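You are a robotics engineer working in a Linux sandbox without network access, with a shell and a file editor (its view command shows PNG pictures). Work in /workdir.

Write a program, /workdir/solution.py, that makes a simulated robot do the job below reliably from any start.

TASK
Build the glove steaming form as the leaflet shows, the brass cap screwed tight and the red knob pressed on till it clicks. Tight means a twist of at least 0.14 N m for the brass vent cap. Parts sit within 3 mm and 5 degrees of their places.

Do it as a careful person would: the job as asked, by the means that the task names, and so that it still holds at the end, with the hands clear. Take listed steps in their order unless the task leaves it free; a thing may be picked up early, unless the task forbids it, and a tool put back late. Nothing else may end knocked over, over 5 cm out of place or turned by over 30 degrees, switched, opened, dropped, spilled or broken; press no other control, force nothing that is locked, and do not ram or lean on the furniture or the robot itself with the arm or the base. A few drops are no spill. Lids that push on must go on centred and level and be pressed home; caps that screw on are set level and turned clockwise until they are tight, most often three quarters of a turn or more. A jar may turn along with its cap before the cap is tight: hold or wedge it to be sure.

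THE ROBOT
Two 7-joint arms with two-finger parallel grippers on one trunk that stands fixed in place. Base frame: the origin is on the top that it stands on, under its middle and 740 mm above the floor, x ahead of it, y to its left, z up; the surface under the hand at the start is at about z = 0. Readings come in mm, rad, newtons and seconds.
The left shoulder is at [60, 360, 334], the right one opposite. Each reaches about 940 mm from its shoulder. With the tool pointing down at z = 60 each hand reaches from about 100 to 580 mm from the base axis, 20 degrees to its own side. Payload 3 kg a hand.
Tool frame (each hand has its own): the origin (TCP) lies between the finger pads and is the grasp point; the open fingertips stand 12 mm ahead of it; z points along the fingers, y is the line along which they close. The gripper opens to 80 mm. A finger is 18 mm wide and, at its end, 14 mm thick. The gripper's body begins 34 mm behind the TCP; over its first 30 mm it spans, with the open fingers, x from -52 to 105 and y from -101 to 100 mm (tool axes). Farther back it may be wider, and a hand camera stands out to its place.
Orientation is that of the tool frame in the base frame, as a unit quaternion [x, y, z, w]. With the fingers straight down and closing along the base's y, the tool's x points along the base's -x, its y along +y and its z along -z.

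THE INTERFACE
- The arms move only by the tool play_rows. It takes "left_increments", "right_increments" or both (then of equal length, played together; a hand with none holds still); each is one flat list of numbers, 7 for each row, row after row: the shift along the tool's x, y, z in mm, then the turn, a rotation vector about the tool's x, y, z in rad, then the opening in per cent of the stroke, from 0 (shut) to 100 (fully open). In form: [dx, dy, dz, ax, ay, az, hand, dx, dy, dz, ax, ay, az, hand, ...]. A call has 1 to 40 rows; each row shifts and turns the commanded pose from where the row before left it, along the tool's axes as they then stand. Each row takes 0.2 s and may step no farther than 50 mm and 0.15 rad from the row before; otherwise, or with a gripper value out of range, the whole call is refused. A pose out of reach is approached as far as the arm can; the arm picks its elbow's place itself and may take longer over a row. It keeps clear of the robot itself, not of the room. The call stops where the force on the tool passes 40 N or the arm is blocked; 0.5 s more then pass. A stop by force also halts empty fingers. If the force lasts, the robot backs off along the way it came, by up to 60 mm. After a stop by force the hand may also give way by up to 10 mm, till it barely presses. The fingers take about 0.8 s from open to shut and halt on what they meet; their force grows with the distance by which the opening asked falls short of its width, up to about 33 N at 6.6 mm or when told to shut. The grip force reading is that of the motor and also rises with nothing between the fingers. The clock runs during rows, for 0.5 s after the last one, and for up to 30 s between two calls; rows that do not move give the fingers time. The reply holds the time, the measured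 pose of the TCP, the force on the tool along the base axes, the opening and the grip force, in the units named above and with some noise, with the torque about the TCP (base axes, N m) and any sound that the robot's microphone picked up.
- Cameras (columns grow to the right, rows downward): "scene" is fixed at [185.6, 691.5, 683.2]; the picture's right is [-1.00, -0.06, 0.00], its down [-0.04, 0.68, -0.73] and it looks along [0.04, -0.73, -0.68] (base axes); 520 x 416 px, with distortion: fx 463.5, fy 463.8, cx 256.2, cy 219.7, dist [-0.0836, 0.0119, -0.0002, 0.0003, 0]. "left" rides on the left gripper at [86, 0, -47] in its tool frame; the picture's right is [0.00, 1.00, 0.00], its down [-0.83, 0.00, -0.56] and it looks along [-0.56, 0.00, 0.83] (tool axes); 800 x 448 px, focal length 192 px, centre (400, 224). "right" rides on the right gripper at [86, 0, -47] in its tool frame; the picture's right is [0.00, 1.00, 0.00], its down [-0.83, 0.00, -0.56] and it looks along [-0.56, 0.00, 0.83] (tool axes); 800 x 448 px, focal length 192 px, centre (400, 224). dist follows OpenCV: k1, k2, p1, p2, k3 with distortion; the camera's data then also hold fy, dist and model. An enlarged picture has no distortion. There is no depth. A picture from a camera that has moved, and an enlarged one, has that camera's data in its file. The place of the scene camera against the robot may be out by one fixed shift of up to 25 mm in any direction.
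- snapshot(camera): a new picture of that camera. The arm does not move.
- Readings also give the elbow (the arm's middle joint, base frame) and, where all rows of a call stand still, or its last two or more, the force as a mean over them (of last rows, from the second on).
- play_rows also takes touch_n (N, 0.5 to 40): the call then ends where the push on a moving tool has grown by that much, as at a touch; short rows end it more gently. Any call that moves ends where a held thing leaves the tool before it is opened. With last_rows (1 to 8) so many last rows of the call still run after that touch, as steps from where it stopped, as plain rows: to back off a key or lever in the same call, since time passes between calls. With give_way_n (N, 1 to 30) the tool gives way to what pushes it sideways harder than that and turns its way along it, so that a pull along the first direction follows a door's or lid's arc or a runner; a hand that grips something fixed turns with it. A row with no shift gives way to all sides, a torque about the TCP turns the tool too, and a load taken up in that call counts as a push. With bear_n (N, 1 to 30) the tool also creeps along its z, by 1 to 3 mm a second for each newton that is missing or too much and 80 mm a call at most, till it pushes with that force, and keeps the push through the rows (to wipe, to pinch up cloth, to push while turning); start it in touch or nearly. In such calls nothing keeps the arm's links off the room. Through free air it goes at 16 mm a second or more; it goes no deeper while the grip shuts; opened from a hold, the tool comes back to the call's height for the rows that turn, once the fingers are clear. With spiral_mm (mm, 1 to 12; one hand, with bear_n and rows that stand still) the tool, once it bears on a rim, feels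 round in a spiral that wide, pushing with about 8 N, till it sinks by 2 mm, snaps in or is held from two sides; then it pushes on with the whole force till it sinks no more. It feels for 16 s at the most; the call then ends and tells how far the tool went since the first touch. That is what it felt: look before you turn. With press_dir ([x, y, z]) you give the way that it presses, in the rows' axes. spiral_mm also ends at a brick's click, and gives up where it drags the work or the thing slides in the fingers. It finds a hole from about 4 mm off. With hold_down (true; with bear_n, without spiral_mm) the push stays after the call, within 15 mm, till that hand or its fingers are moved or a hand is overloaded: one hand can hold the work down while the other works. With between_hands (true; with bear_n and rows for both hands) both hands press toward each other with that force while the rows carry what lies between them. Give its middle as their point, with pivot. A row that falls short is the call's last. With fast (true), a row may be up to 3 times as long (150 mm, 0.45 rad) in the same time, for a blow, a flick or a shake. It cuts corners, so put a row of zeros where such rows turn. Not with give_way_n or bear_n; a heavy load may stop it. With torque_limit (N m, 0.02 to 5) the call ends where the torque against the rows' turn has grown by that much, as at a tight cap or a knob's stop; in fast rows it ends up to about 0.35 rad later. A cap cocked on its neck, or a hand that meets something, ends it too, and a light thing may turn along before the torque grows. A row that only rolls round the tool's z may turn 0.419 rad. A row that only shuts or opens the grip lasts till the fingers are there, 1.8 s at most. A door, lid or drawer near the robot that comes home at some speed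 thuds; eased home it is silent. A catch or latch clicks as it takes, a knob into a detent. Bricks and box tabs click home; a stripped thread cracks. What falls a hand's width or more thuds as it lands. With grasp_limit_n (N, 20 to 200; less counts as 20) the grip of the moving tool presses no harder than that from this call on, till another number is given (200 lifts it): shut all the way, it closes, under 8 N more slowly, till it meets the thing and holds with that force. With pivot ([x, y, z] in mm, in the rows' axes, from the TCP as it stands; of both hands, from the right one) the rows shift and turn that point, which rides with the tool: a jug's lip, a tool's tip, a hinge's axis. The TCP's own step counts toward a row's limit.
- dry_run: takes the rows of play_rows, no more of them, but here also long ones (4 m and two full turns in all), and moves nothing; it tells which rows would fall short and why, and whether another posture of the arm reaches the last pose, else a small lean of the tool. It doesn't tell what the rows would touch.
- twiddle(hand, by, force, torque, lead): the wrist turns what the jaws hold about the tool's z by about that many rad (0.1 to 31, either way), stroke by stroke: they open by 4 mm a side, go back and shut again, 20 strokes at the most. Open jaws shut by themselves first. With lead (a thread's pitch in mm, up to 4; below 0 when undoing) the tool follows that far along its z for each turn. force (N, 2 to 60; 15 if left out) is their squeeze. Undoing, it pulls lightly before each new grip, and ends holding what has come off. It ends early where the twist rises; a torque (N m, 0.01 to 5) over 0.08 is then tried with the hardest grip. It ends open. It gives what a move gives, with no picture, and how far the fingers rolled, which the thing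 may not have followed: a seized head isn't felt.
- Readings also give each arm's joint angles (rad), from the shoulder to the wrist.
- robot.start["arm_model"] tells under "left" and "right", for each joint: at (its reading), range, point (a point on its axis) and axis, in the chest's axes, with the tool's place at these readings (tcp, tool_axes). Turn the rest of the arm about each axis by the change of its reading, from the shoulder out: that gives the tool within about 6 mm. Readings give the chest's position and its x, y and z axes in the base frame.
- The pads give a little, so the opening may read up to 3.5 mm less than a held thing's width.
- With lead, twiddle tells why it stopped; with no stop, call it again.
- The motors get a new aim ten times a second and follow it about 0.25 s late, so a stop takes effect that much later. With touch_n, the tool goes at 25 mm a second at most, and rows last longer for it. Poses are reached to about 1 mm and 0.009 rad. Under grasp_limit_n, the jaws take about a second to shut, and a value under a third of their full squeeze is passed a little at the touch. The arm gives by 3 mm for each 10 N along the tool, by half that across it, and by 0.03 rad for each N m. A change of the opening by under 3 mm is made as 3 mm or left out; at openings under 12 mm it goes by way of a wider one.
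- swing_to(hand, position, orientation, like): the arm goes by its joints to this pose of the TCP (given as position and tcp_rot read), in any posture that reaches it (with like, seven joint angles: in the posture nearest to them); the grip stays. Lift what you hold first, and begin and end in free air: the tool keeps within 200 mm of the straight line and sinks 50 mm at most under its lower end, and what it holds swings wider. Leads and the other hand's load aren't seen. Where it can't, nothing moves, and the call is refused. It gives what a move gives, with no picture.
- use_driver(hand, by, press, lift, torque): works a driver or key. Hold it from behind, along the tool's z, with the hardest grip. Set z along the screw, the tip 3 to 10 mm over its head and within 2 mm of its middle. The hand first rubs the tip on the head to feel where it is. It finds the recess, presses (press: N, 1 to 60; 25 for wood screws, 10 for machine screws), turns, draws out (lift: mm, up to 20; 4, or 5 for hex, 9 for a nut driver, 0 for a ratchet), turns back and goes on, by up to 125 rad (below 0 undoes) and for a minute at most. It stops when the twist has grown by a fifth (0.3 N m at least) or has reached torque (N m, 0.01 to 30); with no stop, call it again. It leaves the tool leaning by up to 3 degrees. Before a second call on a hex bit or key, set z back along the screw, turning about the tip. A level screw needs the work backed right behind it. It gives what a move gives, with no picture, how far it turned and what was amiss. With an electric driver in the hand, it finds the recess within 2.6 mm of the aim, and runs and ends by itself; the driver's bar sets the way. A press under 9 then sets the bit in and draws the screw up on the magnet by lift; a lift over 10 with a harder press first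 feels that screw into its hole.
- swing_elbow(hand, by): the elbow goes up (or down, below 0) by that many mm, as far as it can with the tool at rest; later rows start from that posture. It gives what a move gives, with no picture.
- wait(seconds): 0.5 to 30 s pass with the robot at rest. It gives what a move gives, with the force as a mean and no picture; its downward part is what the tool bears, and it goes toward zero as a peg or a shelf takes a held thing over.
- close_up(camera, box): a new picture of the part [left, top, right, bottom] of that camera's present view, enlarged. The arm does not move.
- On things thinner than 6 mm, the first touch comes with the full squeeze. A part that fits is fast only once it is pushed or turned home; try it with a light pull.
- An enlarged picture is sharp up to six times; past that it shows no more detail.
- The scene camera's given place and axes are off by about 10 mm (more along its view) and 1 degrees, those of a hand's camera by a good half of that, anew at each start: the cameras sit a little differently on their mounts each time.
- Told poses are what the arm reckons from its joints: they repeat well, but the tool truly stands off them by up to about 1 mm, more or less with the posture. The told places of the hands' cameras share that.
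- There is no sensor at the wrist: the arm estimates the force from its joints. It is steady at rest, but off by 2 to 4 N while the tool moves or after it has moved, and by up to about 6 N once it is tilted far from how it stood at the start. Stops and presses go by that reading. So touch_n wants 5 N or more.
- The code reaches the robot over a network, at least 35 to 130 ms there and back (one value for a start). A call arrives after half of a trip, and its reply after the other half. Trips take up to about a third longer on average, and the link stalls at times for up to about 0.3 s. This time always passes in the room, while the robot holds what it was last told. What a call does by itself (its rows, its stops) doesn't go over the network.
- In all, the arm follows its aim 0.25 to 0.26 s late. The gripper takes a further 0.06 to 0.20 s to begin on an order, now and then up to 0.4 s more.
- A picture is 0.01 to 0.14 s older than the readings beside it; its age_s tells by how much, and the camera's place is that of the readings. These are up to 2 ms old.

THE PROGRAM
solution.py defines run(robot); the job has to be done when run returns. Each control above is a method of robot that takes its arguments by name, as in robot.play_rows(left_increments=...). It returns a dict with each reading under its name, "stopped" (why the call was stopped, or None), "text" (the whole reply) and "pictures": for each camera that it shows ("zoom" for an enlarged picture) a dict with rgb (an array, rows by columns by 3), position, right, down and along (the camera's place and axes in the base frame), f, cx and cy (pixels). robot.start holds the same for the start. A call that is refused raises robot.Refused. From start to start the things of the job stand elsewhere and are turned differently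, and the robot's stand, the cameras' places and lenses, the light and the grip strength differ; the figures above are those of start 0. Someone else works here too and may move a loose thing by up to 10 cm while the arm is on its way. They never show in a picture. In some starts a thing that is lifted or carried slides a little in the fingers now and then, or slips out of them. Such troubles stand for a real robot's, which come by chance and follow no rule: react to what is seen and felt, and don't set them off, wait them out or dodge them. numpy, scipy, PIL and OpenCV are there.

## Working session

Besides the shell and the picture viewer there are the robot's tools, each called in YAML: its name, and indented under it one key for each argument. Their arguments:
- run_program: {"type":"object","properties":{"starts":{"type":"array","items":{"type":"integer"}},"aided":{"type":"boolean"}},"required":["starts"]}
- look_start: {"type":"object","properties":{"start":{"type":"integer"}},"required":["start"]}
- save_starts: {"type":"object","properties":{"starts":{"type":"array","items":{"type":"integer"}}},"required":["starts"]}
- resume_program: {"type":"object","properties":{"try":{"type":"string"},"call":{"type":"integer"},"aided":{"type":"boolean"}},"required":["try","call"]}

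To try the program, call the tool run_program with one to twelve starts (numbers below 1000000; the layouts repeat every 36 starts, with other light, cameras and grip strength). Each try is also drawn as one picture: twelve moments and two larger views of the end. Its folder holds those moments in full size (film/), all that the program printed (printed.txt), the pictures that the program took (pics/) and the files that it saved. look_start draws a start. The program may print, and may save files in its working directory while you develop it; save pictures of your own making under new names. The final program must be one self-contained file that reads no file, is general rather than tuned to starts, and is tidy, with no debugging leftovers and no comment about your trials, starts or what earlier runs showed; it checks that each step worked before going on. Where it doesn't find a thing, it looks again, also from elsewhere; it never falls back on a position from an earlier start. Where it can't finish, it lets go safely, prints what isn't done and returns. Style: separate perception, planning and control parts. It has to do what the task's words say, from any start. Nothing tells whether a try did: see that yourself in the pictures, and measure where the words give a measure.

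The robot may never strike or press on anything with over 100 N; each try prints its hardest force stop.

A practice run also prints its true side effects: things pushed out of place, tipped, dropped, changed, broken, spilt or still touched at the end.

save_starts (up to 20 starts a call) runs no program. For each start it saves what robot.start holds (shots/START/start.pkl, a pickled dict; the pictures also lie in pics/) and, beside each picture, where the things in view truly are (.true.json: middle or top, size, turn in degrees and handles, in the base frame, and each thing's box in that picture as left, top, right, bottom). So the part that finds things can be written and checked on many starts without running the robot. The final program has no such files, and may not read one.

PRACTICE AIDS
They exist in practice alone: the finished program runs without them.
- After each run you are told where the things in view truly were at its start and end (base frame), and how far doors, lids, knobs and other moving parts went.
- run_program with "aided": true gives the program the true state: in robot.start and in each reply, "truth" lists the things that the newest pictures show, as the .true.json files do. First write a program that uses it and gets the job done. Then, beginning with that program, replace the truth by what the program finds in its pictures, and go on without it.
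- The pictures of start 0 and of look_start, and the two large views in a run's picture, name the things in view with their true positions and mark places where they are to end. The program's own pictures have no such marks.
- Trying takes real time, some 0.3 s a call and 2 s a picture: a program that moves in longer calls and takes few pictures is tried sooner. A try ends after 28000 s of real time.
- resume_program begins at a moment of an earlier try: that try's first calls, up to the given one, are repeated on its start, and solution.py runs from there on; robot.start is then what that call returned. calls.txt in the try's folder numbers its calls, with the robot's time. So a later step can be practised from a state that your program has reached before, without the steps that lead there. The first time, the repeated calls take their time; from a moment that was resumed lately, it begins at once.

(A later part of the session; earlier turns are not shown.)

```bash
cd /workdir; cat src/i_control.py; cat dev/hooks.py dev/stub.py
```

```text
# =============================================================================
# Control: one arm
# =============================================================================

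DETAIL = 4.5                # pixels for each mm, at most, in a close look


class Trouble(Exception):
    """A step that did not work."""


class Lost(Trouble):
    """A thing that is not where it was last seen."""


class Hand:
    """The readings, moves and camera of one arm."""

    def __init__(self, robot, name):
        self.robot, self.name, self.mount = robot, name, MOUNT
        self.arm = Kinematics(robot.start, name)
        self.part = self.grip = None                    # what the hand holds, and how
        self.tries = 0                                  # how often it has tried to mount the part with this grip
        self.own_view = None                            # the camera's picture of the open fingers
        self.clicked = False                            # whether a click was heard during one of its moves
        self._note(robot.start)
        self.order = min(100.0, self.width / 0.8)       # the opening last asked for, in per cent

    def _note(self, reply):
        self.tool = pose(reply[self.name + "_position"], Rotation.from_quat(reply[self.name + "_tcp_rot"]).as_matrix())
        self.joints = np.array(reply[self.name + "_joint angles"])
        self.width = reply[self.name + "_grip_width"]
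        self.twist = reply[self.name + "_torque"][2]
        self.stopped = reply.get("stopped") or ""
        self.clicked = self.clicked or any(sound in str(reply.get("heard")) for sound in ("snap", "click"))
        if "blocked" in self.stopped:
            self.arm.refused.append(self.tool)
        return not self.stopped

    @property
    def held(self):
        """The pose of the part in the hand."""
        return self.tool @ inverse(self.grip.tool)

    @property
    def has_part(self):
        """Whether the opening still fits the part that was taken."""
        return -4.5 < self.width - self.grip.width < 3

    @property
    def load(self):
        return load_spheres(self.part.shape, inverse(self.grip.tool)) if self.part else NO_LOAD

    @property
    def jaws(self):
        return placed(self.tool, jaw_solids(self.width))

    @property
    def holding(self):
        """The solids of the part in the hand."""
        return placed(self.held, self.part.shape.solids) if self.part else []

    def _flat(self, steps):
        return {self.name + "_increments": [float(value) for step in steps for value in (*step, self.order)]}

    def play(self, steps, **options):
        """Play rows; False if they were stopped."""
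        return all(self._note(self.robot.play_rows(**self._flat(steps[first:first + 40]), **options))
                   for first in range(0, len(steps), 40))

    def _steps(self, targets, pace, spin=0.12):
        steps, here = [], self.tool
        for target in targets:
            whole = difference(here, target)
            count = int(max(np.linalg.norm(whole[:3]) / pace, np.linalg.norm(whole[3:5]) / 0.08, abs(whole[5]) / spin)) + 1
            for there in between(here, target, np.arange(1, count + 1) / count):
                steps.append(difference(here, there))
                here = there
        return steps

    def try_move(self, *targets, pace=25.0, spin=0.12, **options):
        """Go along straight lines through the tool poses, by so many mm a row; False if the move was stopped."""
        return self.play(self._steps(targets, pace, spin), **options)

    def move(self, *targets, **options):
        if not self.try_move(*targets, **options):
            raise Trouble(f"the {self.name} hand was stopped: {self.stopped}")

    def sweep(self, *targets):
        """Pass briskly through the tool poses, one in each row; False if the move was stopped."""
        return self.play([difference(here, there) for here, there in zip((self.tool, *targets), targets)], fast=True)

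    def touches(self, target, force, pace):
        """Go toward a tool pose, feeling the way; True if something stopped the hand with that force."""
        free = self.try_move(target, pace=pace, touch_n=force)
        if "blocked" in self.stopped:
            raise Trouble(f"the {self.name} arm is blocked")
        return not free

    def shun(self, target):
        self.arm.refused.append(target)
        raise Trouble(f"the {self.name} arm does not get to where it is wanted")

    def check_reach(self, *targets):
        if "every row is in reach" not in self.robot.dry_run(**self._flat(self._steps(targets, 20.0)))["text"]:
            self.shun(targets[-1])

    def settle(self, target):
        """Go to a tool pose as exactly as the arm can."""
        for _ in range(3):
            self.move(target, pace=15.0)
            error = np.linalg.norm(difference(self.tool, target) * (1, 1, 1, 50, 50, 50))
            if error < 0.4:
                break
        if error > 3:
            self.shun(target)

    def ease(self, target, pace=5.0):
        """Go down to a tool pose, feeling for anything in the way; False if something is."""
        if self.touches(shifted(target, Z), 10, pace):
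            return False
        self.settle(target)
        return True

    def rise(self, height, **options):
        self.move(shifted(self.tool, (0, 0, height)), **options)

    def twiddle(self, angle):
        """One clockwise stroke on a cap; False if it met the twist of a tight one."""
        free = self._note(self.robot.twiddle(hand=self.name, by=float(angle), force=15, torque=0.2, lead=1.5))
        self.order = self.width / 0.8
        return free

    def bear(self, force, **options):
        """Press straight down with a force."""
        return self.play([np.zeros(6)] * 8, bear_n=force, press_dir=(-self.tool[2, :3]).tolist(), **options)

    def open_to(self, width, **options):
        self.order = float(np.clip(width / 0.8, 0, 100))
        self.play([np.zeros(6)], **options)

    def shut(self, force=200):
        self.open_to(0, grasp_limit_n=force)

    def swing(self, joints, halvings=2):
        """Go to a posture. Where the robot refuses the swing, go half way first, and the last piece by rows."""
        tool = self.arm.forward(joints)
        try:
            if not self._note(self.robot.swing_to(hand=self.name, position=tool[:3, 3].tolist(), like=joints.tolist(),
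                                                  orientation=Rotation.from_matrix(tool[:3, :3]).as_quat().tolist())):
                raise Trouble(f"the {self.name} arm was stopped: {self.stopped}")
        except self.robot.Refused:
            if halvings:
                self.swing((self.joints + joints) / 2, halvings - 1)
                self.swing(joints, halvings - 1)
            else:
                self.move(*self.arm.forward(np.linspace(self.joints, joints, 5)[1:]))

    def wait(self, seconds=0.5):
        self._note(self.robot.wait(seconds=seconds))

    def _shot(self, left, top, zoom):
        width, height = WIDTH / zoom, HEIGHT / zoom
        left, top = float(np.clip(left, 0, WIDTH - width)), float(np.clip(top, 0, HEIGHT - height))
        return self.robot.close_up(camera=self.name, box=[left, top, left + width, top + height])["pictures"]["zoom"]

    def overview(self):
        """Four enlarged pictures of what lies beyond the fingers, joined into one."""
        zoom = 3.5
        shots = [[self._shot(WIDTH / 2 + column * WIDTH / zoom, 52 + row * HEIGHT / zoom, zoom) for column in (-1, 0)]
                 for row in (0, 1)]
        rgb = join(*(join(left["rgb"], right["rgb"], 1) for left, right in shots), 0)
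        return Picture({**shots[0][0], "rgb": rgb}, self.tool[:3, 3], self.mount, self.jaws + self.holding)

    def look(self, points, border, near=()):
        """An enlarged picture of these points, with at least so many mm around them."""
        local = carry(inverse(self.tool @ self.mount), np.atleast_2d(points))
        depth = np.maximum(local[:, 2:], 30.0)
        pixels, around = local[:, :2] / depth * FOCAL + (WIDTH / 2, HEIGHT / 2), border * FOCAL / depth
        low, high = np.maximum((pixels - around).min(0), 0), np.minimum((pixels + around).max(0), (WIDTH, HEIGHT))
        zoom = np.clip(min(*(WIDTH, HEIGHT) / np.maximum(high - low, 1), DETAIL * depth.mean() / FOCAL), 1.0, 6.0)
        return Picture(self._shot(*(low + high - np.array((WIDTH, HEIGHT)) / zoom) / 2, zoom), self.tool[:3, 3], self.mount, near)

    def calibrate(self):
        """Find the camera's true place on the tool; False if the fingers did not show clearly."""
        self.own_view = Picture(self._shot(210, 235, 2.1), self.tool[:3, 3], MOUNT)
        found = find_mount(self.own_view, self.width)
        self.mount = inverse(found.frame) @ self.own_view.frame
        return found.share > 0.75
# dev-only logging around the real program
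import traceback,functools
DEG=np.array([1,1,1,57.3,57.3,57.3]);ST={'t':0,'n':0,'truth':{}}
_note=Hand._note
def note(s,r):
    ST['t']=r['time'];ST['F']=r[s.name+'_force'];ok=_note(s,r)
    if s.stopped and ('as much as was asked' not in s.stopped or ST.get('loud')) or 'heard' in r['text']: print(f"    t={r['time']:.0f} {s.name[0]} {s.tool[:3,3].round()} F={ST['F']} w={s.width} heard={r.get('heard')!r}",(s.stopped or '')[:90])
    return ok
Hand._note=note
_search=search
def search(shape,frame,axes,picture,steps,spread,others):
    f=_search(shape,frame,axes,picture,steps,spread,others);f.o=dict(shape=(shape.solids,shape.edges),frame=frame,axes=axes,steps=steps,spread=spread,others=others);return f
def logged(fn):
    def g(thing,*a):
        f=fn(thing,*a);who=sys._getframe(1).f_code.co_name
        if who=='<genexpr>': who='see_loose'
        if who[:4]!='see_': return f
        frame,pic=a[:2] if who=='see_held' else (thing.frame,a[0]);axes=f.o['axes'];ST['n']+=1
        d=difference(axes,f.frame@inverse(frame)@axes)*DEG
        print(f"    #{ST['n']} {who[4:]} {' '.join(f'{v:.1f}' for v in d)} s{f.share:.2f} n{f.count}")
        pickle.dump({**f.o,'frame':frame,'kind':thing.kind,'who':who,'found':f.frame,'share':f.share,'pic':dump(pic)},open(f"s{ST['n']:03d}.pkl",'wb'));return f
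    return g
find_on_table,find_in_hand,find_seated=map(logged,(find_on_table,find_in_hand,find_seated))
def dump(p): return dict(png=cv2.imencode('.png',p.rgb.astype(np.uint8))[1],blocked=cv2.imencode('.png',p.blocked.astype(np.uint8))[1],tool=p.tool,frame=p.frame,focal=p.focal,centre=p.centre)
def trace(cls,name,fmt=lambda r,*a:''):
    f=getattr(cls,name)
    @functools.wraps(f)
    def g(*a,**k):
        t=time.process_time();t0=ST['t'];r=f(*a,**k);print(f"t={t0:.0f}..{ST['t']:.0f} cpu {time.process_time()-t:.1f} {name}",fmt(r,*a));return r
    setattr(cls,name,g)
tilt=lambda g:f'{np.degrees(np.arctan2(np.hypot(*g.tool[2,:2])*np.sign(g.tool[2,0]),-g.tool[2,2])):.0f}'+'*'*(g.start is not g.tool)
trace(Planner,'plan',lambda r,*a:f'== {r.thing.kind} {r.thing.rest.replace("upright","")} {r.hand} tilt {tilt(r.grip)} cost {r.cost:.1f} final {r.goal.final}' if r.hand else 'none')
trace(Job,'grasp',lambda r,j,*a:f'{r} w={j.active.width}');trace(Job,'lower',lambda r,*a:f'proud {r:.1f}');trace(Job,'screw');trace(Job,'press',lambda r,j,*a:f'{r:.1f} {j.clicked}');trace(Job,'survey');trace(Job,'set_aside');trace(Job,'slide')
trace(Job,'see_seated',lambda r,j,p,s:f'{p.kind} {r:.1f}')
trace(Hand,'calibrate',lambda r,h:f'{r} {difference(MOUNT,h.mount)*DEG}')
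_slide=Job.slide
def slide(j,*a):
    ST['loud']=1
    try: _slide(j,*a)
    finally: ST['loud']=0
Job.slide=slide
_swing=Hand.swing
def swing(s,j,halvings=2):
    rob=s.robot
    if halvings<2: return _swing(s,j,halvings)
    class R:
        Refused=rob.Refused
        def __getattr__(_,k): return getattr(rob,k)
        def swing_to(_,**k):
            try: return rob.swing_to(**k)
            except rob.Refused as e: print('  REF',s.name[0],s.joints,np.array(k['like']),np.array(k['position']).round(),str(e)[:200]);raise
    s.robot=R()
    try: _swing(s,j,halvings)
    finally: s.robot=rob
    if np.abs(s.joints-j).max()>.25: print('  OFF',s.name[0],j,s.joints)
Hand.swing=swing
_can=Hand.check_reach
def check_reach(s,*T):
    try: _can(s,*T)
    except Trouble: print('    noreach',T[-1][:3,3],T[-1][:3,0],s.joints,s.robot.dry_run(**s._flat(s._steps(T,20.)))['text'][:200]);raise
Hand.check_reach=check_reach
_open=Hand.open_to
def open_to(s,w,**o):
    a=s.twist;_open(s,w,**o)
    if w==40: print(f'tw{a-s.twist:.2f}',end=' ')
Hand.open_to=open_to
_shot=Hand._shot
def shot(s,l,t,z):
    if not ST.get('aided'): return _shot(s,l,t,z)
    class R:
        def close_up(_,**k):
            r=rob.close_up(**k)
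            for x in r['truth']: ST['truth'][x['name'],tuple(x['centre'])]=x
            return r
    rob=s.robot;s.robot=R()
    try: return _shot(s,l,t,z)
    finally: s.robot=rob
Hand._shot=shot
_survey=Job.survey
def survey(j): ST['truth']={};_survey(j)
Job.survey=survey
_update=World.update
def update(w,views,wanted):
    pictures=[p for v in views for p in v[1:]]
    ST['sv']=ST.get('sv',0)+1;T=list(ST['truth'].values())
    pickle.dump(dict(pics=[(dump(p),None) for p in pictures],truth=T,close=[(dump(v[0]),len(v)-1) for v in views],wanted=wanted,base=w.base and w.base.frame,mounted=[(t.kind,t.frame) for t in w.mounted]),open(f"survey{ST['sv']}.pkl",'wb'))
    m=_update(w,views,wanted);left=list(wanted);tr=from_truth(T)[0];err=[]
    for t in w.loose+([w.base] if w.base else []):
        if t.kind in left: left.remove(t.kind)
        e=min([np.linalg.norm(x.middle-t.middle) for x in tr if x.kind==t.kind],default=0)
        if e>4+6*(t.kind=='leaflet'): err.append(f'{t.kind} e{e:.0f}')
    pickle.dump(dict(loose=[(t.kind,t.frame) for t in w.loose],base=w.base and w.base.frame,clutter=w.clutter,spots=w.spots,mounted=len(w.mounted)),open(f"world{ST['sv']}.pkl",'wb'))
    if left+m+err: print('  SURVEY missing',left+m,err)
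    return m
World.update=update
_run=run
def run(robot):
    ST['aided']='truth' in robot.start;keep=sys.stdout;sys.stdout=open('log.txt','w',buffering=1)
    try: _run(robot)
    except Exception: print(traceback.format_exc()[-1500:]);print('EXC',file=keep)
    finally: sys.stdout=keep
    L=open('log.txt').read().split('\n');print(' / '.join(l[l.find('Trying')+14:][:60] if 'Trying' in l else l[:150] for l in L if 'Trying' in l or l.startswith(('Stopped','The '))))
USE_TRUTH=True
exec(open('/workdir/dev/env.py').read());exec(open('/workdir/dev/truth.py').read());exec(compile(open('/workdir/dev/hooks.py').read(),'hooks','exec'))
```

```bash
cd /workdir; cat src/d_vision.py; cat dev/show.py
```

```text
# =============================================================================
# Perception: pictures, and fitting shapes to them
# =============================================================================

_PITCH = turn(Y, -np.arcsin(0.5624))
MOUNT = pose((85.6, 0.0, -47.4), _PITCH @ turn(Z, np.pi / 2))      # the hand camera's told place on the tool
FOCAL, WIDTH, HEIGHT = 192.2, 800, 448
CLEAR = 0.5                 # the share of a thing's edges that has to show for it to count as seen
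TONE = 100                  # one grey level, in tones: whole numbers in which the noise is about even
TONES = (np.sqrt(np.arange(256) + 8) * 16 * TONE).astype(np.uint16)
NUDGE_SIZES = np.array([0.02] * 3 + [2e-4] * 3)
NUDGES = np.array([nudge(step) for step in np.diag(NUDGE_SIZES)])


class Picture:
    """One picture of a hand camera, with the pose of the tool and of the camera."""

    def __init__(self, shot, place, mount, near=()):
        axes = Rotation.from_matrix(np.c_[shot["right"], shot["down"], shot["along"]]).as_matrix()
        self.tool = pose(place, axes @ MOUNT[:3, :3].T)
        self.frame = self.tool @ mount
        self.focal, self.centre = shot["f"], np.array([shot["cx"], shot["cy"]]) - 0.5
        self.rgb = np.ascontiguousarray(shot["rgb"], np.uint8)
        self.size = np.array(self.rgb.shape[1::-1])
        self.tones = cv2.GaussianBlur(TONES[self.rgb], (0, 0), 0.7)
        self.slopes = (edge_field(self.tones, 1.0, 12.0 * TONE ** 2) * 1e4).astype(np.int16)
        self.blocked, self._blurred = self.cover(near), (0, None)

    @property
    def eye(self):
        return self.frame[:3, 3]

    @property
    def mount(self):
        return inverse(self.tool) @ self.frame

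    def blurred(self, blur):
        """The slopes, spread by so many pixels."""
        if self._blurred[0] != blur:
            self._blurred = blur, cv2.GaussianBlur(self.slopes, (0, 0), blur)
        return self._blurred[1]

    def project(self, points):
        local = (points - self.eye) @ self.frame[:3, :3]
        return local[..., :2] / np.maximum(local[..., 2:], 1.0) * self.focal + self.centre

    def across(self, points, tangents):
        """Where edge points show, and the direction across the edge there."""
        pixels = self.project(points)
        along = unit(self.project(points + 0.2 * tangents) - pixels)
        return pixels, along[..., ::-1] * (-1, 1)

    def shows(self, pixels, border=3):
        """Which pixels lie in the picture, and not on what is right before the lens."""
        inside = np.all((pixels > border) & (pixels < self.size - 1 - border), -1)
        inside[inside] = ~self.blocked[tuple(pixels[inside].astype(int).T[::-1])]
        return inside

    def scale(self, point):
        """Pixels for each mm at a point."""
        return self.focal / max((point - self.eye) @ self.frame[:3, 2], 1.0)

    def on_level(self, pixels, height):
        """The points at a height that show at these pixels."""
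        flat = (np.asarray(pixels, float) - self.centre) / self.focal
        rays = np.concatenate([flat, np.ones_like(flat[..., :1])], -1) @ self.frame[:3, :3].T
        return self.eye + rays * (height - self.eye[2]) / np.minimum(rays[..., 2:], -1e-3)

    def cover(self, solids):
        """Which pixels show these solids."""
        mask = np.zeros(self.size[::-1], np.uint8)
        for frame, half, _, _ in solids:
            corners = carry(frame, grid(*zip(-half, half)))
            if np.all((corners - self.eye) @ self.frame[:3, 2] > 1):
                cv2.fillConvexPoly(mask, cv2.convexHull(self.project(corners).astype(np.int32)), 1)
        return mask > 0


def edge_field(image, blur, faint):
    """For each pixel, the direction of the edge there as a doubled angle, and as long as the edge is clear."""
    field = np.zeros(image.shape[:2] + (2,), np.float32)
    for channel in cv2.split(image):
        gx, gy = (cv2.Sobel(channel, cv2.CV_32F, *order, scale=1 / 8) for order in ((1, 0), (0, 1)))
        field[..., 0] += gx * gx - gy * gy
        field[..., 1] += 2 * gx * gy
    field = cv2.GaussianBlur(field, (0, 0), blur)
    field /= cv2.magnitude(*cv2.split(field))[..., None] + np.float32(faint)
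    return field


def join(first, second, axis):
    """Two pictures side by side, evened out in brightness along their seam."""
    ends = first.take([-2, -1], axis).mean(axis) + 1, second.take([0, 1], axis).mean(axis) + 1
    gain = np.sqrt(np.median(ends[1] / ends[0], axis=0))
    return np.concatenate([cv2.transform(first, np.diag(gain)), cv2.transform(second, np.diag(1 / gain))], axis)


def sample(image, pixels):
    """An image's values at sub-pixel places."""
    flat = np.ascontiguousarray(pixels, np.float32).reshape(-1, 2)
    padded = np.resize(flat, (-(-max(len(flat), 1) // 1024) * 1024, 2)).reshape(-1, 1024, 2)
    values = cv2.remap(image, padded, None, cv2.INTER_LINEAR, borderMode=cv2.BORDER_CONSTANT)
    return values.reshape(padded.shape[0] * 1024, -1)[:len(flat)].reshape(pixels.shape[:-1] + image.shape[2:])


def visible_edges(shape, frame, picture, others=()):
    """Points and tangents of the edges that a picture should show, in the shape's frame."""
    back = inverse(frame)
    eye = carry(back, picture.eye)
    points, tangents = shape.rims(eye)
    pixels = picture.project(carry(frame, points))
    keep = np.flatnonzero(picture.shows(pixels) & (angle_between(tangents, eye - points) % np.pi > 0.1))
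    keep = keep[shape.in_sight(points[keep], eye, placed(back, others))]
    keep = np.sort(keep[np.unique(pixels[keep] // 3 @ (1, 1e4), return_index=True)[1]])        # one for each few pixels
    return points[keep], tangents[keep]


def find_edges(picture, pixels, normals, reach):
    """Across each expected edge: how far off the nearest clear edge lies (pixels), and how clear it is (0 to 1)."""
    offsets = np.arange(-np.ceil(reach) - 2, np.ceil(reach) + 2.1, 0.5)
    along = normals[:, ::-1] * (1, -1)
    spots = (pixels[:, None, None] + offsets[:, None, None] * normals[:, None, None]
             + np.arange(-2, 3)[:, None] * along[:, None, None])
    profile = sample(picture.tones, np.clip(spots, 0, picture.size - 1)).mean(2) / TONE
    slope = np.linalg.norm(profile[:, 2:] - profile[:, :-2], axis=2)
    left, middle, right = slope[:, :-2], slope[:, 1:-1], slope[:, 2:]
    clarity = middle ** 2 / (middle ** 2 + 3.0 ** 2)
    merit = ((middle >= left) & (middle > right)) * clarity * middle ** 0.3 * np.exp(-(offsets[2:-2] / reach) ** 2)
    rows, best = np.arange(len(pixels)), merit.argmax(1)
    a, b, c = left[rows, best], middle[rows, best], right[rows, best]
    found = offsets[2:-2][best] + np.clip(0.25 * (a - c) / np.minimum(a - 2 * b + c, -1e-6), -0.3, 0.3)
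    field = sample(picture.slopes, pixels + found[:, None] * normals)
    aligned = np.sum(unit(field.astype(float)) * doubled(normals), 1) > 0.5
    return found, clarity[rows, best] * aligned * (merit[rows, best] > 0)


def doubled(normals):
    return np.stack([normals[..., 0] ** 2 - normals[..., 1] ** 2, 2 * normals[..., 0] * normals[..., 1]], -1)


def edge_scores(shape, frame, shifts, picture, blur, others=()):
    """How well the shape's edges lie on those of the picture, for each of many poses near a frame."""
    points, tangents = visible_edges(shape, frame, picture, others)
    if len(points) < 8:
        return np.zeros(len(shifts))
    every = max(1, len(points) // 90)
    points, tangents = points[::every], tangents[::every]
    _, normals = picture.across(carry(frame, points), tangents @ frame[:3, :3].T)
    field = sample(picture.blurred(blur), picture.project(carry(shifts, points)))
    return np.sum(field * doubled(normals), -1).mean(1)


class Fit:
    """A pose found in pictures, and the share of the expected edges that were really there."""

    def __init__(self, frame, share=0.0, count=0):
        self.frame, self.share, self.count = frame, share, count

    @property
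    def merit(self):
        """The edge points that were there, less those that were not."""
        return self.count * (2 - 1 / self.share) if self.count else -np.inf


def measure(shape, frame, picture, reach, others=()):
    """For each edge point: how it would move in the picture with a nudge of the shape and with one of the tool,
    how far off the picture's edge lies, and how clear that is."""
    points, tangents = visible_edges(shape, frame, picture, others)
    pixels, normals = picture.across(carry(frame, points), tangents @ frame[:3, :3].T)
    moves = np.concatenate([frame @ NUDGES, picture.tool @ inverse(NUDGES) @ inverse(picture.tool) @ frame])
    rates = np.sum((picture.project(carry(moves, points)) - pixels) * normals, -1).T / np.tile(NUDGE_SIZES, 2)
    return (rates, *find_edges(picture, pixels, normals, reach))


def solve(rates, misses, weights, reach, drift, spread):
    """The step that best takes away the misses, heedless of stray ones and held back by a prior."""
    step, spread = np.zeros(len(drift)), np.maximum(spread, 1e-6)
    for width in np.geomspace(reach, max(0.6, reach / 4), 5):
        trusted = rates.T * weights / (1 + ((misses - rates @ step) / width) ** 2) ** 2
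        step = np.linalg.solve(trusted @ rates + np.diag(spread ** -2.0), trusted @ misses - drift / spread ** 2)
    return step


def fit(shape, frame, pictures, spread, reach=(8, 5, 3, 2, 2), others=()):
    """Move a shape till its edges lie on those in the pictures.

    spread tells how far it may be from the first pose: three shifts and three turns in its own axes."""
    first, result = frame, Fit(frame)
    for pixels_off in reach:
        measures = [measure(shape, frame, picture, pixels_off, others) for picture in pictures]
        rates, misses, weights = map(np.concatenate, zip(*measures))
        if len(misses) < 8:
            return Fit(frame)
        step = solve(rates[:, :6], misses, weights, pixels_off, difference(first, frame), spread)
        frame = frame @ nudge(step)
        good = (np.abs(misses - rates[:, :6] @ step) < 1.3) & (weights > 0.3)
        result = Fit(frame, good.mean(), good.sum())
    return result


def find_mount(picture, opening):
    """Where the camera really sits on the tool, from a picture of the gripper's own fingers."""
    jaws = jaw_edges(opening)
    shifts = grid(np.arange(-18, 19), np.arange(-18, 19), np.arange(-30, 31, 2.5)) @ picture.frame[:3, :3].T
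    guesses = shifted(np.repeat(picture.tool[None], len(shifts), 0), shifts)
    guess = guesses[edge_scores(jaws, picture.tool, guesses, picture, 2.5).argmax()]
    return fit(jaws, guess, [picture], (9, 9, 9, 0.03, 0.03, 0.03), (6, 4, 3, 2, 2))


def search(shape, frame, axes, picture, steps, spread, others):
    """Fit a shape near a pose, starting from the best of many steps away from it.

    The steps and the spread count along the axes of a pose of their own."""
    local = shape.at(inverse(axes) @ frame)
    guesses = axes @ pose(steps[:, :3], Rotation.from_rotvec(steps[:, 3:]).as_matrix())
    scores = edge_scores(local, axes, guesses, picture, max(2.0, 0.8 * picture.scale(axes[:3, 3])), others)
    reach = np.geomspace(max(4.0, 1.5 * picture.scale(axes[:3, 3])), 2, 4).tolist() + [2]
    found, other = (fit(local, guess, [picture], spread, reach, others) for guess in (axes, guesses[scores.argmax()]))
    if other.count > 1.15 * found.count + 2 and other.share > found.share + 0.1:
        found = other
    found.frame = found.frame @ inverse(axes) @ frame
    return found


def find_on_table(thing, picture, others, shape=None):
    """The pose of a thing that rests within a few mm of where it is thought to be."""
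    turns = [0.0] if thing.round and abs(thing.frame[2, 2]) > 0.95 else np.radians(np.arange(-6, 7, 2))
    steps = grid(np.arange(-9, 9.1, 1.5), np.arange(-9, 9.1, 1.5), [0], [0], [0], turns)
    return search(shape or thing.shape, thing.frame, pose(thing.middle), picture, steps,
                  (3, 3, 0.2, 1e-4, 1e-4, 0.04 * (len(turns) > 1)), others)


def find_in_hand(thing, frame, picture, others):
    """The pose of a held part, which may have slid and turned between the pads."""
    steps = grid(np.arange(-6, 6.1, 1.5), [0], np.arange(-6, 6.1, 1.5), [0], np.radians(np.arange(-16, 17, 4)), [0])
    down, best = picture.tool[:3, :3] @ (picture.tool[2, :3] * (-1, 0, -1)), None
    for slide in (0, 8, 16, 24):
        found = search(CLOSE_SHAPES[thing.kind], shifted(frame, slide * down), picture.tool, picture, steps,
                       (1.0, 0.5, 1.0, 0.008, 0.015, 0.008), others)
        if not best or found.share > best.share + 0.12 and found.count > best.count:
            best = found
        if best.share > 0.8:
            break
    return best


def find_seated(thing, picture, others):
    """The pose of a part on the form, which may stand proud of its place."""
    steps = grid([0], [0], np.arange(-2, 14.1, 1.0), [0], [0], [0])
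    return search(thing.shape, thing.frame, pose(thing.frame[:3, 3]), picture, steps, (0.7, 0.7, 4, 0.015, 0.015, 0.008), others)


def fit_best(thing, guesses, pictures, spread, supports, others):
    """Fit a part from the best of some guesses (score, pose of its middle); only poses in which it is borne count."""
    best = Fit(thing.frame)
    for _, frame in sorted(guesses, key=lambda guess: -guess[0])[:12]:
        axes = pose(frame[:3, 3])
        local = inverse(axes) @ frame @ pose(-thing.shape.middle)
        found = fit(thing.shape.at(local), axes, pictures, spread, (7, 5, 3, 2, 2), supports + others)
        found.frame = found.frame @ local
        there = Thing(thing.kind, found.frame)
        if found.merit > best.merit and there.gap(supports) > -4 and there.gap(supports + others) < 4:
            best = found
    return best


def find_level(thing, pictures, supports, others):
    """The pose of a part that rests in any of its ways on the table or the plate, within about 25 mm of its place."""
    shape, guesses = thing.shape.at(pose(-thing.shape.middle)), []
    spots = thing.middle * (1, 1, 0) + grid(np.arange(-27, 28, 3), np.arange(-27, 28, 3), [0])
    spots[distance(supports, spots + 18 * Z, 5.0) < 0, 2] = PLATE_TOP
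    for rest in RESTS[thing.kind].values():
        places = spots + carry(rest, thing.shape.middle)[2] * Z
        for way in np.radians(np.arange(0, 1 if thing.round and abs(rest[2, 2]) > 0.9 else 360, 10)):
            frames = pose(places, turn(Z, way) @ rest[:3, :3])
            scores = sum(edge_scores(shape, frames[len(frames) // 2], frames, picture, 2.5) for picture in pictures)
            guesses.append((scores.max(), frames[scores.argmax()]))
    return fit_best(thing, guesses, pictures, (4, 4, 0, 0, 0, 0.1), supports, others)


def find_leaning(thing, pictures, supports, others):
    """The pose of a part that leans in any way, within about 25 mm of its place."""
    shape, spot, guesses = thing.shape.at(pose(-thing.shape.middle)), thing.middle, []
    attitudes = [turn(Z, way) @ turn(Y, lean) @ turn(Z, spin) for lean in np.linspace(0, np.pi, 9)
                 for spin in np.arange(0, 6.2, 7 if thing.round else 2 * np.pi / max(1, round(16 * np.sin(lean))))
                 for way in np.radians(np.arange(0, 360, 10 if thing.round else 15))]
    for picture in pictures[:2]:
        across = grid(np.arange(-27, 28, 3), np.arange(-27, 28, 3), [0]) @ picture.frame[:3, :3].T
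        along, matches = np.outer(np.arange(-36, 37, 3), unit(picture.eye - spot)), []
        for rotation in attitudes:
            scores = edge_scores(shape, pose(spot, rotation), pose(spot + across, rotation), picture, 2.5)
            matches.append((scores.max(), spot + across[scores.argmax()], rotation))
        for _, place, rotation in sorted(matches, key=lambda match: -match[0])[:30]:
            frames = pose(place + along, rotation)
            scores = sum(edge_scores(shape, pose(place, rotation), frames, each, 2.5) for each in pictures)
            guesses.append((scores.max(), frames[scores.argmax()]))
    return fit_best(thing, guesses, pictures, (4, 4, 4, 0.15, 0.15, 0.15), supports, others)


def adjust_cameras(things, views):
    """Correct the cameras' places, so that all pictures agree on where the things are.

    views gives for each camera its picture of the gripper's open fingers, then its pictures of the table.
    They all share the camera's error on its mount; each of the latter has a small one of its own."""
    unknowns, spread, measures = things + sum(views, []), [(9, 9, 0, 0, 0, 0.1)] * len(things), []
    for close, *pictures in views:
        spread += [(2, 2, 2, 0.02, 0.02, 0.02)] + [(0.1, 0.1, 0.1, 2e-4, 2e-4, 2e-4)] * len(pictures)
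        for thing, picture in [(None, close)] + [(thing, picture) for thing in things for picture in pictures]:
            found = find_on_table(thing, picture, ()) if thing else Fit(close.tool, 1.0)
            rates, misses, weights = measure(thing.shape if thing else jaw_edges(80.0), found.frame, picture, 2)
            whole = np.zeros((len(misses), len(unknowns), 6))
            whole[:, unknowns.index(close)] = whole[:, unknowns.index(picture)] = rates[:, 6:]
            if thing:
                whole[:, unknowns.index(thing)] = rates[:, :6]
                misses -= rates[:, :6] @ difference(found.frame, thing.frame)
            measures.append((whole.reshape(-1, 6 * len(unknowns)), misses, weights * (found.share > 1.2 * CLEAR)))
    steps = solve(*map(np.concatenate, zip(*measures)), 8, np.zeros(6 * len(unknowns)), np.ravel(spread)).reshape(-1, 6)
    for close, *pictures in views:
        for picture in [close] + pictures:
            step = steps[unknowns.index(close)] + (picture is not close) * steps[unknowns.index(picture)]
            picture.frame = picture.tool @ nudge(step) @ picture.mount
# python dev/show.py RUN N...  -> dev/m.png : close fits with overlay
import sys;A=sys.argv[1:]
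exec(open('/workdir/dev/env.py').read())
ims=[]
for n in A[1:]:
    o=load_fit(A[0],int(n));im=overlay(o['pic'],o['shape'],o['found'],o['others'],0.8);cv2.putText(im,f"{n} {o['who']} {o['kind']}",(4,16),0,.6,(0,255,255),2);ims.append(im)
    print(n,o['kind'],o['found'][:3,3],Thing(o['kind'],o['found']).rest,o['found'][2,:3])
mont(ims,'/workdir/dev/m.png',2 if len(ims)<=6 else 3,1.0 if len(ims)<=6 else .75)
```

```bash
cd /workdir; ls runs | tail -12; grep -n "held\|slid\|plan \|lower\|grasp" runs/047_start145/log.txt | cut -c1-130 | sed -n 25,110p
```

```text
046_start51
046_start62
047_start144
047_start145
047_start146
047_start147
047_start148
047_start149
047_start150
047_start151
047_start159
047_start161
55:t=475..491 cpu 0.5 grasp False w=79.9
56:t=491..491 cpu 0.3 plan == cuff lying left tilt 67 cost 3.1 final True
61:t=491..502 cpu 0.3 grasp True w=64.4
62:    #34 held -0.1 -0.5 -0.1 -1.1 0.3 0.6 s0.47 n43
63:    #35 held 0.2 -0.1 -0.1 -0.9 -0.2 0.4 s0.71 n67
66:    #38 held 0.0 -0.0 -0.0 -0.2 -0.1 -0.1 s0.72 n68
67:t=510..519 cpu 0.2 lower proud 74.6
71:t=535..535 cpu 0.6 plan == palm  right tilt -30 cost 3.2 final True
73:t=535..558 cpu 0.5 grasp True w=24.1
74:    #42 held -0.5 0.1 0.1 0.3 -0.2 -0.0 s0.70 n40
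75:    #43 held -2.1 -0.1 -6.5 0.1 -12.3 0.1 s0.75 n50
77:    #45 held 0.0 -0.1 -0.0 -0.1 0.1 0.2 s0.77 n51
78:    #46 held -0.5 -0.1 -0.7 -0.1 -0.6 -0.1 s0.79 n52
80:    #48 held -0.3 0.1 0.1 -0.1 0.0 0.1 s0.77 n51
81:Trying again: the palm slid in the fingers.
82:    #49 held -0.1 0.1 -0.0 -0.0 -0.0 -0.0 s0.75 n50
83:    #50 held 0.1 -0.0 -0.0 0.0 0.0 -0.0 s0.76 n51
85:    #52 held -0.3 0.1 -0.3 0.0 -0.1 -0.0 s0.78 n53
86:Trying again: the palm slid in the fingers.
87:    #53 held 0.1 -0.0 -0.1 0.1 -0.0 -0.0 s0.76 n51
88:    #54 held -0.0 0.1 0.0 0.0 0.1 0.0 s0.75 n50
90:    #56 held -0.2 -0.0 -0.2 0.0 -0.2 -0.0 s0.79 n53
91:Trying again: the palm slid in the fingers.
94:    #57 held 0.5 -0.2 -0.5 -0.1 -0.2 -0.0 s0.59 n39
95:    #58 held 0.3 -0.2 -0.0 0.1 0.0 -0.0 s0.74 n51
96:    #59 held -0.1 0.0 -0.1 -0.3 0.0 0.2 s0.76 n50
97:    #60 held 0.1 -0.0 0.2 0.0 0.1 0.1 s0.64 n42
98:Trying again: the palm slid in the fingers.
99:    #61 held 0.1 -0.0 -0.0 0.0 0.1 0.0 s0.66 n44
100:    #62 held 0.0 -0.0 -0.0 0.0 0.0 0.0 s0.68 n45
101:    #63 held -0.0 -0.0 -0.0 -0.0 0.0 0.0 s0.70 n46
102:    #64 held 0.2 -0.0 0.1 0.1 0.1 -0.0 s0.66 n44
103:Trying again: the palm slid in the fingers.
104:    #65 held 0.1 -0.0 -0.0 -0.0 0.0 0.0 s0.64 n43
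105:    #66 held 0.0 -0.0 -0.0 0.0 0.0 0.0 s0.67 n45
106:    #67 held -0.1 -0.0 0.0 -0.0 0.0 0.0 s0.68 n45
107:    #68 held -0.5 -0.0 -0.8 0.1 -0.5 -0.2 s0.83 n57
108:Trying again: the palm slid in the fingers.
111:    #69 held 0.1 -0.1 -0.0 0.0 0.0 -0.0 s0.69 n47
112:    #70 held 0.8 0.1 -0.3 -0.1 -0.0 0.0 s0.68 n46
113:    #71 held -4.0 -0.2 1.4 0.1 0.2 -0.2 s0.75 n50
114:    #72 held 0.1 -0.0 0.1 -0.1 -0.0 0.0 s0.72 n49
115:Trying again: the palm slid in the fingers.
116:    #73 held -0.2 -0.1 0.3 -0.4 0.1 0.1 s0.72 n52
117:    #74 held 0.1 0.1 -0.2 0.2 -0.1 0.0 s0.71 n49
118:    #75 held 0.0 0.1 0.1 -0.6 -0.0 0.4 s0.69 n47
119:    #76 held 0.1 0.1 -0.1 0.3 -0.1 0.0 s0.69 n49
120:Trying again: the palm slid in the fingers.
121:    #77 held -0.1 -0.3 0.0 0.2 0.0 -0.2 s0.69 n46
122:    #78 held -0.1 -0.0 0.0 -0.0 -0.0 0.0 s0.74 n50
123:    #79 held 0.1 0.0 -0.0 0.1 0.0 0.0 s0.75 n53
124:    #80 held 0.4 -0.0 0.4 0.0 0.3 0.1 s0.70 n47
125:Trying again: the palm slid in the fingers.
128:    #81 held 0.3 0.1 -0.1 -0.2 0.1 0.2 s0.69 n47
129:    #82 held 0.7 -0.1 -0.2 -0.2 0.0 0.1 s0.71 n47
130:    #83 held -0.4 -0.1 -0.3 -0.2 -0.3 0.1 s0.68 n47
131:    #84 held -0.4 0.1 1.2 0.3 0.6 0.0 s0.68 n45
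132:Trying again: the palm slid in the fingers.
133:    #85 held 0.1 -0.2 0.0 0.4 -0.1 -0.2 s0.75 n49
134:    #86 held 0.0 -0.1 -0.0 0.1 -0.1 -0.0 s0.74 n49
135:    #87 held -0.0 0.0 0.1 0.1 0.0 -0.0 s0.77 n50
136:    #88 held 0.0 0.0 0.2 0.1 0.1 0.0 s0.73 n48
137:Trying again: the palm slid in the fingers.
138:    #89 held 0.1 -0.0 -0.1 0.1 -0.1 -0.0 s0.74 n48
139:    #90 held -0.1 -0.0 0.1 0.1 0.0 -0.0 s0.72 n47
140:    #91 held 0.1 -0.0 0.0 -0.3 0.1 0.1 s0.76 n50
141:    #92 held 0.2 0.1 0.5 0.0 0.3 0.2 s0.71 n47
142:Trying again: the palm slid in the fingers.
145:    #93 held 1.0 0.1 -0.3 -0.1 0.3 0.1 s0.68 n46
146:    #94 held 0.6 -0.1 -0.2 -0.2 0.2 0.0 s0.69 n46
147:    #95 held 0.2 -0.1 0.2 0.0 0.0 -0.0 s0.76 n51
148:    #96 held 0.7 0.1 -0.1 0.1 0.1 0.1 s0.76 n52
149:Trying again: the palm slid in the fingers.
150:    #97 held 0.1 -0.0 -0.1 0.2 -0.1 -0.2 s0.77 n51
151:    #98 held 0.1 -0.1 -0.0 -0.2 0.0 0.1 s0.82 n55
152:    #99 held -0.3 0.0 0.1 -0.2 0.0 0.0 s0.81 n54
153:    #100 held 0.4 -0.0 1.1 -0.1 0.7 0.1 s0.77 n51
154:Trying again: the palm slid in the fingers.
155:    #101 held -0.2 0.1 0.0 0.0 0.0 0.0 s0.73 n48
156:    #102 held 0.2 -0.2 -0.1 -0.1 0.1 -0.1 s0.78 n53
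157:    #103 held -0.2 0.0 0.2 -0.1 0.1 0.1 s0.77 n51
158:    #104 held 0.1 -0.0 0.2 0.3 0.1 -0.1 s0.79 n54
159:Trying again: the palm slid in the fingers.
162:    #105 held 0.1 0.0 0.1 -0.0 0.1 -0.0 s0.68 n44
163:    #106 held 0.1 -0.0 -0.0 -0.1 -0.0 -0.0 s0.73 n49
164:    #107 held -0.1 -0.0 -0.3 0.1 -0.1 0.0 s0.72 n49
```

```bash
cd /workdir; export OMP_NUM_THREADS=1; python dev/show.py 047_start145 42 43 48 60 2>&1 | tail -5; sed -n 164,190p runs/047_start145/log.txt | cut -c1-140; sed -n 1,198p src/c_parts.py
```

```text
42 palm [174.76 266.79  60.14] upright [ 0. -0.  1.]
43 palm [189.25  51.07 141.51] leaning [0.21 0.   0.98]
48 palm [203.38  50.73 106.34] upright [-0.01 -0.    1.  ]
60 palm [ 240.73 -139.98   14.85] upright [-0.  0.  1.]
    #107 held -0.1 -0.0 -0.3 0.1 -0.1 0.0 s0.72 n49
    #108 held -0.1 -0.1 1.0 -0.1 0.5 -0.2 s0.78 n51
Trying again: the palm slid in the fingers.
    #109 held -0.1 0.1 0.0 -0.2 0.0 0.2 s0.76 n50
    #110 held -0.1 -0.0 0.0 -0.1 0.0 0.1 s0.79 n53
    #111 held 0.2 -0.1 -0.3 -0.1 -0.2 -0.1 s0.71 n48
    #112 held 2.3 -0.0 4.1 0.1 0.5 -0.0 s0.63 n59
Trying again: the palm slid in the fingers.
    #113 held 0.1 -0.1 -0.4 0.0 -0.4 0.0 s0.74 n77
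    #114 held 0.1 -0.1 -0.0 0.1 0.1 0.0 s0.72 n76
    #115 held 0.0 -0.0 -0.0 0.0 -0.1 0.0 s0.72 n76
    #116 held -0.0 -0.0 0.0 0.0 0.0 0.1 s0.76 n81
t=880..890 cpu 0.3 lower proud -1.4
t=878..892 cpu 0.9 set_aside 
t=892..892 cpu 2.1 plan == palm  left tilt 15 cost 3.2 final True
    #117 loose -0.9 2.2 0.0 0.0 0.0 2.1 s0.94 n91
t=892..908 cpu 0.2 grasp False w=79.5
t=908..908 cpu 1.4 plan == palm  left tilt 15 cost 2.5 final True
    #118 loose -0.5 -0.1 0.0 0.0 0.0 0.0 s0.95 n91
t=908..920 cpu 0.1 grasp True w=24.1
    #119 held 0.2 0.2 0.0 -0.1 0.0 0.4 s0.91 n82
    #120 held -0.0 0.0 -0.0 0.0 -0.2 0.0 s0.87 n78
    #121 form 0.1 0.1 -0.3 -0.0 0.0 0.0 s0.85 n131
    #122 held 0.0 0.0 -0.0 -0.1 -0.1 -0.1 s0.90 n81
t=925..937 cpu 0.1 lower proud 0.3
    #123 form -0.3 0.1 -0.1 -0.0 0.0 -0.1 s0.86 n92
    #124 seated -0.3 0.0 0.4 0.1 -0.1 0.4 s0.88 n84


# =============================================================================
# The parts, as the leaflet shows them. Each frame lies in the middle of the
# part's underside; the base has its label toward -y and the thick post toward -x.
# =============================================================================

PLATE_TOP, POST_TOP, PEG = 24.0, 97.0, 16.0
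POSTS = ((-14.0, 12.0), (15.0, 8.0))        # x and diameter
POST_ROW = 50.0
STEM, STUD = (-68.0, -40.0), (68.0, -40.0)
STEM_TOP, STUD_TOP = 42.0, 39.0
CUFF_HEIGHT, PALM_HEIGHT, STEP_HEIGHT, RACK_HEIGHT = 45.0, 82.0, 40.0, 22.0
SOCKETS, THUMB_SOCKET = (-30.0, -10.0, 10.0, 30.0), -54.0
RACK_HOLES = (-90.0, -45.0, 0.0, 45.0, 90.0)


def hexagon(x, y, z, width, count):
    angles = np.pi / 2 + np.arange(6) * np.pi / 3
    return loop(np.c_[x + width / 3 ** 0.5 * np.cos(angles), y + width / 3 ** 0.5 * np.sin(angles), np.full(6, z)], count)


def base_shape():
    solids = solid((0, 0, 12), (190, 150, 24), 4, 4)
    edges = [rectangle(-91, 91, -71, 71, 20, 14, 4), rectangle(-91, 91, -71, 71, 4, 6, 4),
             rectangle(-35.2, 35.2, -63.1, -53.1, 24.1, 6), line((-35, -41.1, 24.1), (35, -41.1, 24.1), 6)]
    for x, size in POSTS:
        solids += rod(x, POST_ROW, PLATE_TOP, POST_TOP, size - 0.3, 2.5)
        edges += [line((x, POST_ROW, 27), (x, POST_ROW, 93), 12, size / 2 - 0.15),
                  ring(x, POST_ROW, POST_TOP - 0.3, size - 3, 10), ring(x, POST_ROW, PLATE_TOP, size - 0.3, 8)]
    for (x, y), nut, shoulder, size, end, top in ((STEM, 14, 31.6, 5.8, 5, STEM_TOP), (STUD, 19.3, 29.6, 9.8, 7.7, STUD_TOP)):
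        solids += rod(x, y, PLATE_TOP, shoulder, nut) + rod(x, y, PLATE_TOP, top - 0.3, size, 1.5)
        edges += [hexagon(x, y, shoulder, nut, 3), hexagon(x, y, PLATE_TOP, nut, 2), ring(x, y, top - 0.3, end, 8),
                  line((x, y, shoulder + 1), (x, y, top - 2), 3, size / 2)]
    return Shape(solids, edges)


def cuff_shape():
    solids = solid((0, 0, 22.5), (62, 30, 45), 13) + solid((0, 0, 10), (65, 35, 20), 16)
    edges = [oval(0, 0, CUFF_HEIGHT, 62.1, 30.1, 48, power=3), oval(0, 0, 0, 68, 38, 20, power=3)]
    edges += [ring(x, 0, z, size + 0.4, 16) for x, size in POSTS for z in (0, CUFF_HEIGHT)]
    edges += [line((x, 0, z - 1), (x, 0, z + 1), 1, 18.8 - z / 11.5) for x in (-15.8, 15.8) for z in range(5, 41, 5)]
    return Shape(solids, edges)


def palm_shape():
    solids = (solid((0, 0, 58), (80.4, 24, 48), 1.2, 1.2) + solid((0, 0, 20), (62, 24, 40), 1.2, 1.2)
              + solid((-48, 0, 35), (35.6, 24, 10), 1.2, 1.2) + solid((-35, 0, 25), (30, 24, 14), 1.2, 1.2))
    edges = [rectangle(-39, 39, -10.8, 10.8, PALM_HEIGHT - 1.2, 10, 1.2), ring(THUMB_SOCKET, 0, STEP_HEIGHT, 8.5, 12),
             rectangle(-64.6, -39, -10.8, 10.8, STEP_HEIGHT - 1.2, 5, 1.2), rectangle(-30, 29, -10.8, 10.8, 1.2, 4, 1.2)]
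    edges += [ring(x, 0, PALM_HEIGHT, 8.5, 12) for x in SOCKETS]
    for y in (-10.8, 10.8):
        edges += [line((x, y, 44), (x, y, 78), 4, 1.2) for x in (-39, 39)]
        edges += [line((39, y, 34), (29.5, y, 0), 4, 1.2), line((-64.6, y, 30.4), (-30.7, y, 1.2), 4, 1.2)]
    return Shape(solids, edges)


def vents_shape():
    """Some of the steam holes in the palm's faces; they only show from near by."""
    face = Shape([], [ring(x, z, 0, 2.4, 4) for x, z in grid((-24, 0, 24), (23, 45, 67))])
    return face.at(pose(12 * Y, turn(X, np.pi / 2))) + face.at(pose(-12 * Y, turn(X, np.pi / 2)))


def digit_shape(size, length):
    solids = rod(0, 0, PEG, length - size / 2, size) + rod(0, 0, length - size, length, size, size / 2) + rod(0, 0, 0, PEG, 8, 1.5)
    return Shape(solids, [line((0, 0, PEG + 1), (0, 0, length - size / 2), 12, size / 2), ball((0, 0, length - size / 2), size, 26),
                          ring(0, 0, PEG, size, 14), line((0, 0, 2), (0, 0, PEG), 4, 3.9), ring(0, 0, 0.3, 6, 6)])


def disc_shape(size, low, high, hub, bore):
    edges = [ring(0, 0, high - 1.2, size, 32, 1.2), ring(0, 0, low + 0.5, size, 24, 0.5), ring(0, 0, 0, bore, 16),
             line((0, 0, low + 2), (0, 0, high - 2), 3, size / 2)]
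    return Shape(rod(0, 0, low, high, size, 1.2) + rod(0, 0, 0, high - 2, hub, 1.2), edges + [ring(0, 0, 0, hub, 10)] * (low > 0))


def rack_shape():
    return Shape(solid((0, 0, 11), (230, 50, RACK_HEIGHT)),
                 [rectangle(-115, 115, -25, 25, z, 14) for z in (0, RACK_HEIGHT)]
                 + [ring(x, 0, RACK_HEIGHT, 9.2, 10) for x in RACK_HOLES[1::2]])


def leaflet_shape():
    """A folded card that stands like a tent, its printed side toward -y."""
    ridge, solids = np.array([0, 50.0, 265.0]), solid((0, 0, 1), (420, 193, 2))
    for foot in (-96.5 * Y, 96.5 * Y):
        side = ridge - foot
        solids += solid(foot * 0.98 + side / 2, (420, 4, np.linalg.norm(side)), rotation=turn(X, -np.arctan2(side[1], side[2])))
    return Shape(solids, [loop([(-210, -96.5, 2), (210, -96.5, 2), ridge + 210 * X, ridge - 210 * X], 24)])


def jaw_edges(opening):
    """The clear edges of the gripper's own two fingers, in the tool's frame."""
    edges = np.vstack([
        line((7.47, 1, 10.77), (7.47, 13.5, 10.77), 14), line((8.83, 9.44, -5), (8.83, 9.44, 6), 10),
        line((8.72, 14.38, -5), (8.72, 14.38, 6), 10), line((-8.77, 0.5, -5.51), (-8.77, 7.5, -5.51), 10),
        line((-8, 8.02, -5.96), (8, 8.02, -5.96), 12), line((-8.3, -0.03, -5.5), (-3.8, -0.03, -5.5), 5),
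        line((9.01, 16.39, -7.25), (10.19, 23.79, -20.08), 14), line((-9.06, 8.77, -7.32), (-10.05, 15.54, -19.1), 12)])
    edges[:, 1] += opening / 2
    return Shape([], [edges, edges * (1, -1, 1, 1, -1, 1, 1)])


def jaw_solids(opening):
    """What of the gripper can hide things from its camera."""
    solids = solid((0, 0, -57), (42, 204, 46))
    for side in (-1, 1):
        for y, z, size in ((7.2, 3, (17.5, 14.4, 18)), (14, -10, (19, 12, 9)), (19, -18, (21, 13, 9)), (19, -28, (21, 15, 12))):
            solids += solid((0, side * (opening / 2 + y), z), size)
    return solids


# What of the robot stands on the table: the camera pole and the feet of the two arms.
POLE = (rod(0, 0, 0, 45, 110) + solid((-5, 0, 60), (90, 60, 50), 15) + solid((-16, 0, 92), (188, 54, 16), 6)
        + solid((-98, 0, 477), (64, 64, 800), 32, rotation=turn(Y, -0.22)))
ARM_FEET = [part for y in (-360, 360) for part in
            rod(60, y, 0, 140, 156) + rod(60, y, 0, 390, 124) + solid((0, y, 12), (180, 220, 24), 15)]

SHAPES = {
    "base": base_shape(), "rack": rack_shape(), "cuff": cuff_shape(), "palm": palm_shape(),
    "cap": disc_shape(28, 0, 16, 20, 10), "knob": disc_shape(32, 6, 18, 14, 6), "thumb": digit_shape(22, 70),
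    "short finger": digit_shape(17, 63), "medium finger": digit_shape(17, 80), "long finger": digit_shape(17, 94),
    "leaflet": leaflet_shape(),
}
CLOSE_SHAPES = {**SHAPES, "palm": SHAPES["palm"] + vents_shape()}
DIGITS = {"thumb": (22.0, 70.0), "short finger": (17.0, 63.0), "medium finger": (17.0, 80.0), "long finger": (17.0, 94.0)}
DISCS = {"cap": 28.0, "knob": 32.0}
PALM_FOOT = PLATE_TOP + CUFF_HEIGHT
FINGER_FOOT = PALM_FOOT + PALM_HEIGHT - PEG

# The leaflet's steps: the kind of part, its place on the base, and how far above that it first meets the work.
STEPS = [
    ("cap", (*STUD, 30.0), STUD_TOP - 30.0),
    ("knob", (*STEM, 32.0), STEM_TOP - 32.0),
    ("cuff", (0.0, POST_ROW, PLATE_TOP), POST_TOP - PLATE_TOP),
    ("palm", (0.0, POST_ROW, PALM_FOOT), POST_TOP - PALM_FOOT),
    ("thumb", (THUMB_SOCKET, POST_ROW, PALM_FOOT + STEP_HEIGHT - PEG), PEG),
    ("short finger", (SOCKETS[3], POST_ROW, FINGER_FOOT), PEG),
    ("medium finger", (SOCKETS[2], POST_ROW, FINGER_FOOT), PEG),
    ("medium finger", (SOCKETS[0], POST_ROW, FINGER_FOOT), PEG),
    ("long finger", (SOCKETS[1], POST_ROW, FINGER_FOOT), PEG),
]


def rests_for(kind):
    """The ways that a part can rest on a level face, each as its pose over the spot on which it rests."""
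    height = SHAPES[kind].height
    rests = {"upright": pose(), "upside down": pose(height * Z, turn(X, np.pi))}
    if kind in DIGITS:
        return {"upright": pose(), "lying": pose((-height / 2, 0, DIGITS[kind][0] / 2), turn(Y, np.pi / 2))}
    if kind in DISCS:
        return {**rests, "lying": pose((-height / 2, 0, DISCS[kind] / 2), turn(Y, np.pi / 2))}
    if kind == "cuff":
        return {**rests, "lying": pose((0, 22.5, 20.4), turn(X, 1.693)), "lying back": pose((0, -22.5, 20.4), turn(X, -1.693)),
                "on end": pose((-22.5, 0, 34), turn(Y, 1.65)), "on end back": pose((22.5, 0, 34), turn(Y, -1.65))}
    return {**rests, "lying": pose((-41, 0, 40.2), turn(Y, np.pi / 2)), "slanted": pose((38, 0, 20), turn(Y, -0.7)),
            "flat": pose((0, 41, 12), turn(X, np.pi / 2)), "flat back": pose((0, -41, 12), turn(X, -np.pi / 2))}


RESTS = {kind: rests_for(kind) for kind, _, _ in STEPS}

# The half turns after which a part looks nearly the same.
TWINS = {kind: [pose(SHAPES[kind].middle, turn(axis, np.pi)) @ pose(-SHAPES[kind].middle) for axis in axes]
         for kind, axes in (("cap", [X]), ("knob", [X]), ("cuff", [X, Y, Z]))}


class Thing:
    """A thing on the table, or a part on the base."""

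    def __init__(self, kind, frame, shape=None):
        self.kind, self.frame, self.shape = kind, frame, shape or SHAPES[kind]

    @property
    def solids(self):
        return placed(self.frame, self.shape.solids)

    @property
    def middle(self):
        return carry(self.frame, self.shape.middle)

    @property
    def round(self):
        return self.kind in DIGITS or self.kind in DISCS

    @property
    def rest(self):
        """The name of the way that it rests."""
        up, rests = self.frame[2, :3], RESTS.get(self.kind, {"upright": pose()})
        leans = {name: abs(angle_between(rest[2, :3], Z) - angle_between(up, Z)) if self.round else angle_between(rest[2, :3], up)
                 for name, rest in rests.items()}
        return min(leans, key=leans.get) if min(leans.values()) < 0.15 else "leaning"

    def gap(self, solids):
        """How far it is from the table and from these solids."""
        points = np.vstack([self.shape.at(self.frame).rims(1e4 * axis)[0] for axis in (X, Y)])
        return min(points[:, 2].min(), distance(solids, points, 60.0).min())

    @property
    def upright(self):
        return self.frame[2, 2] > 0.95
```

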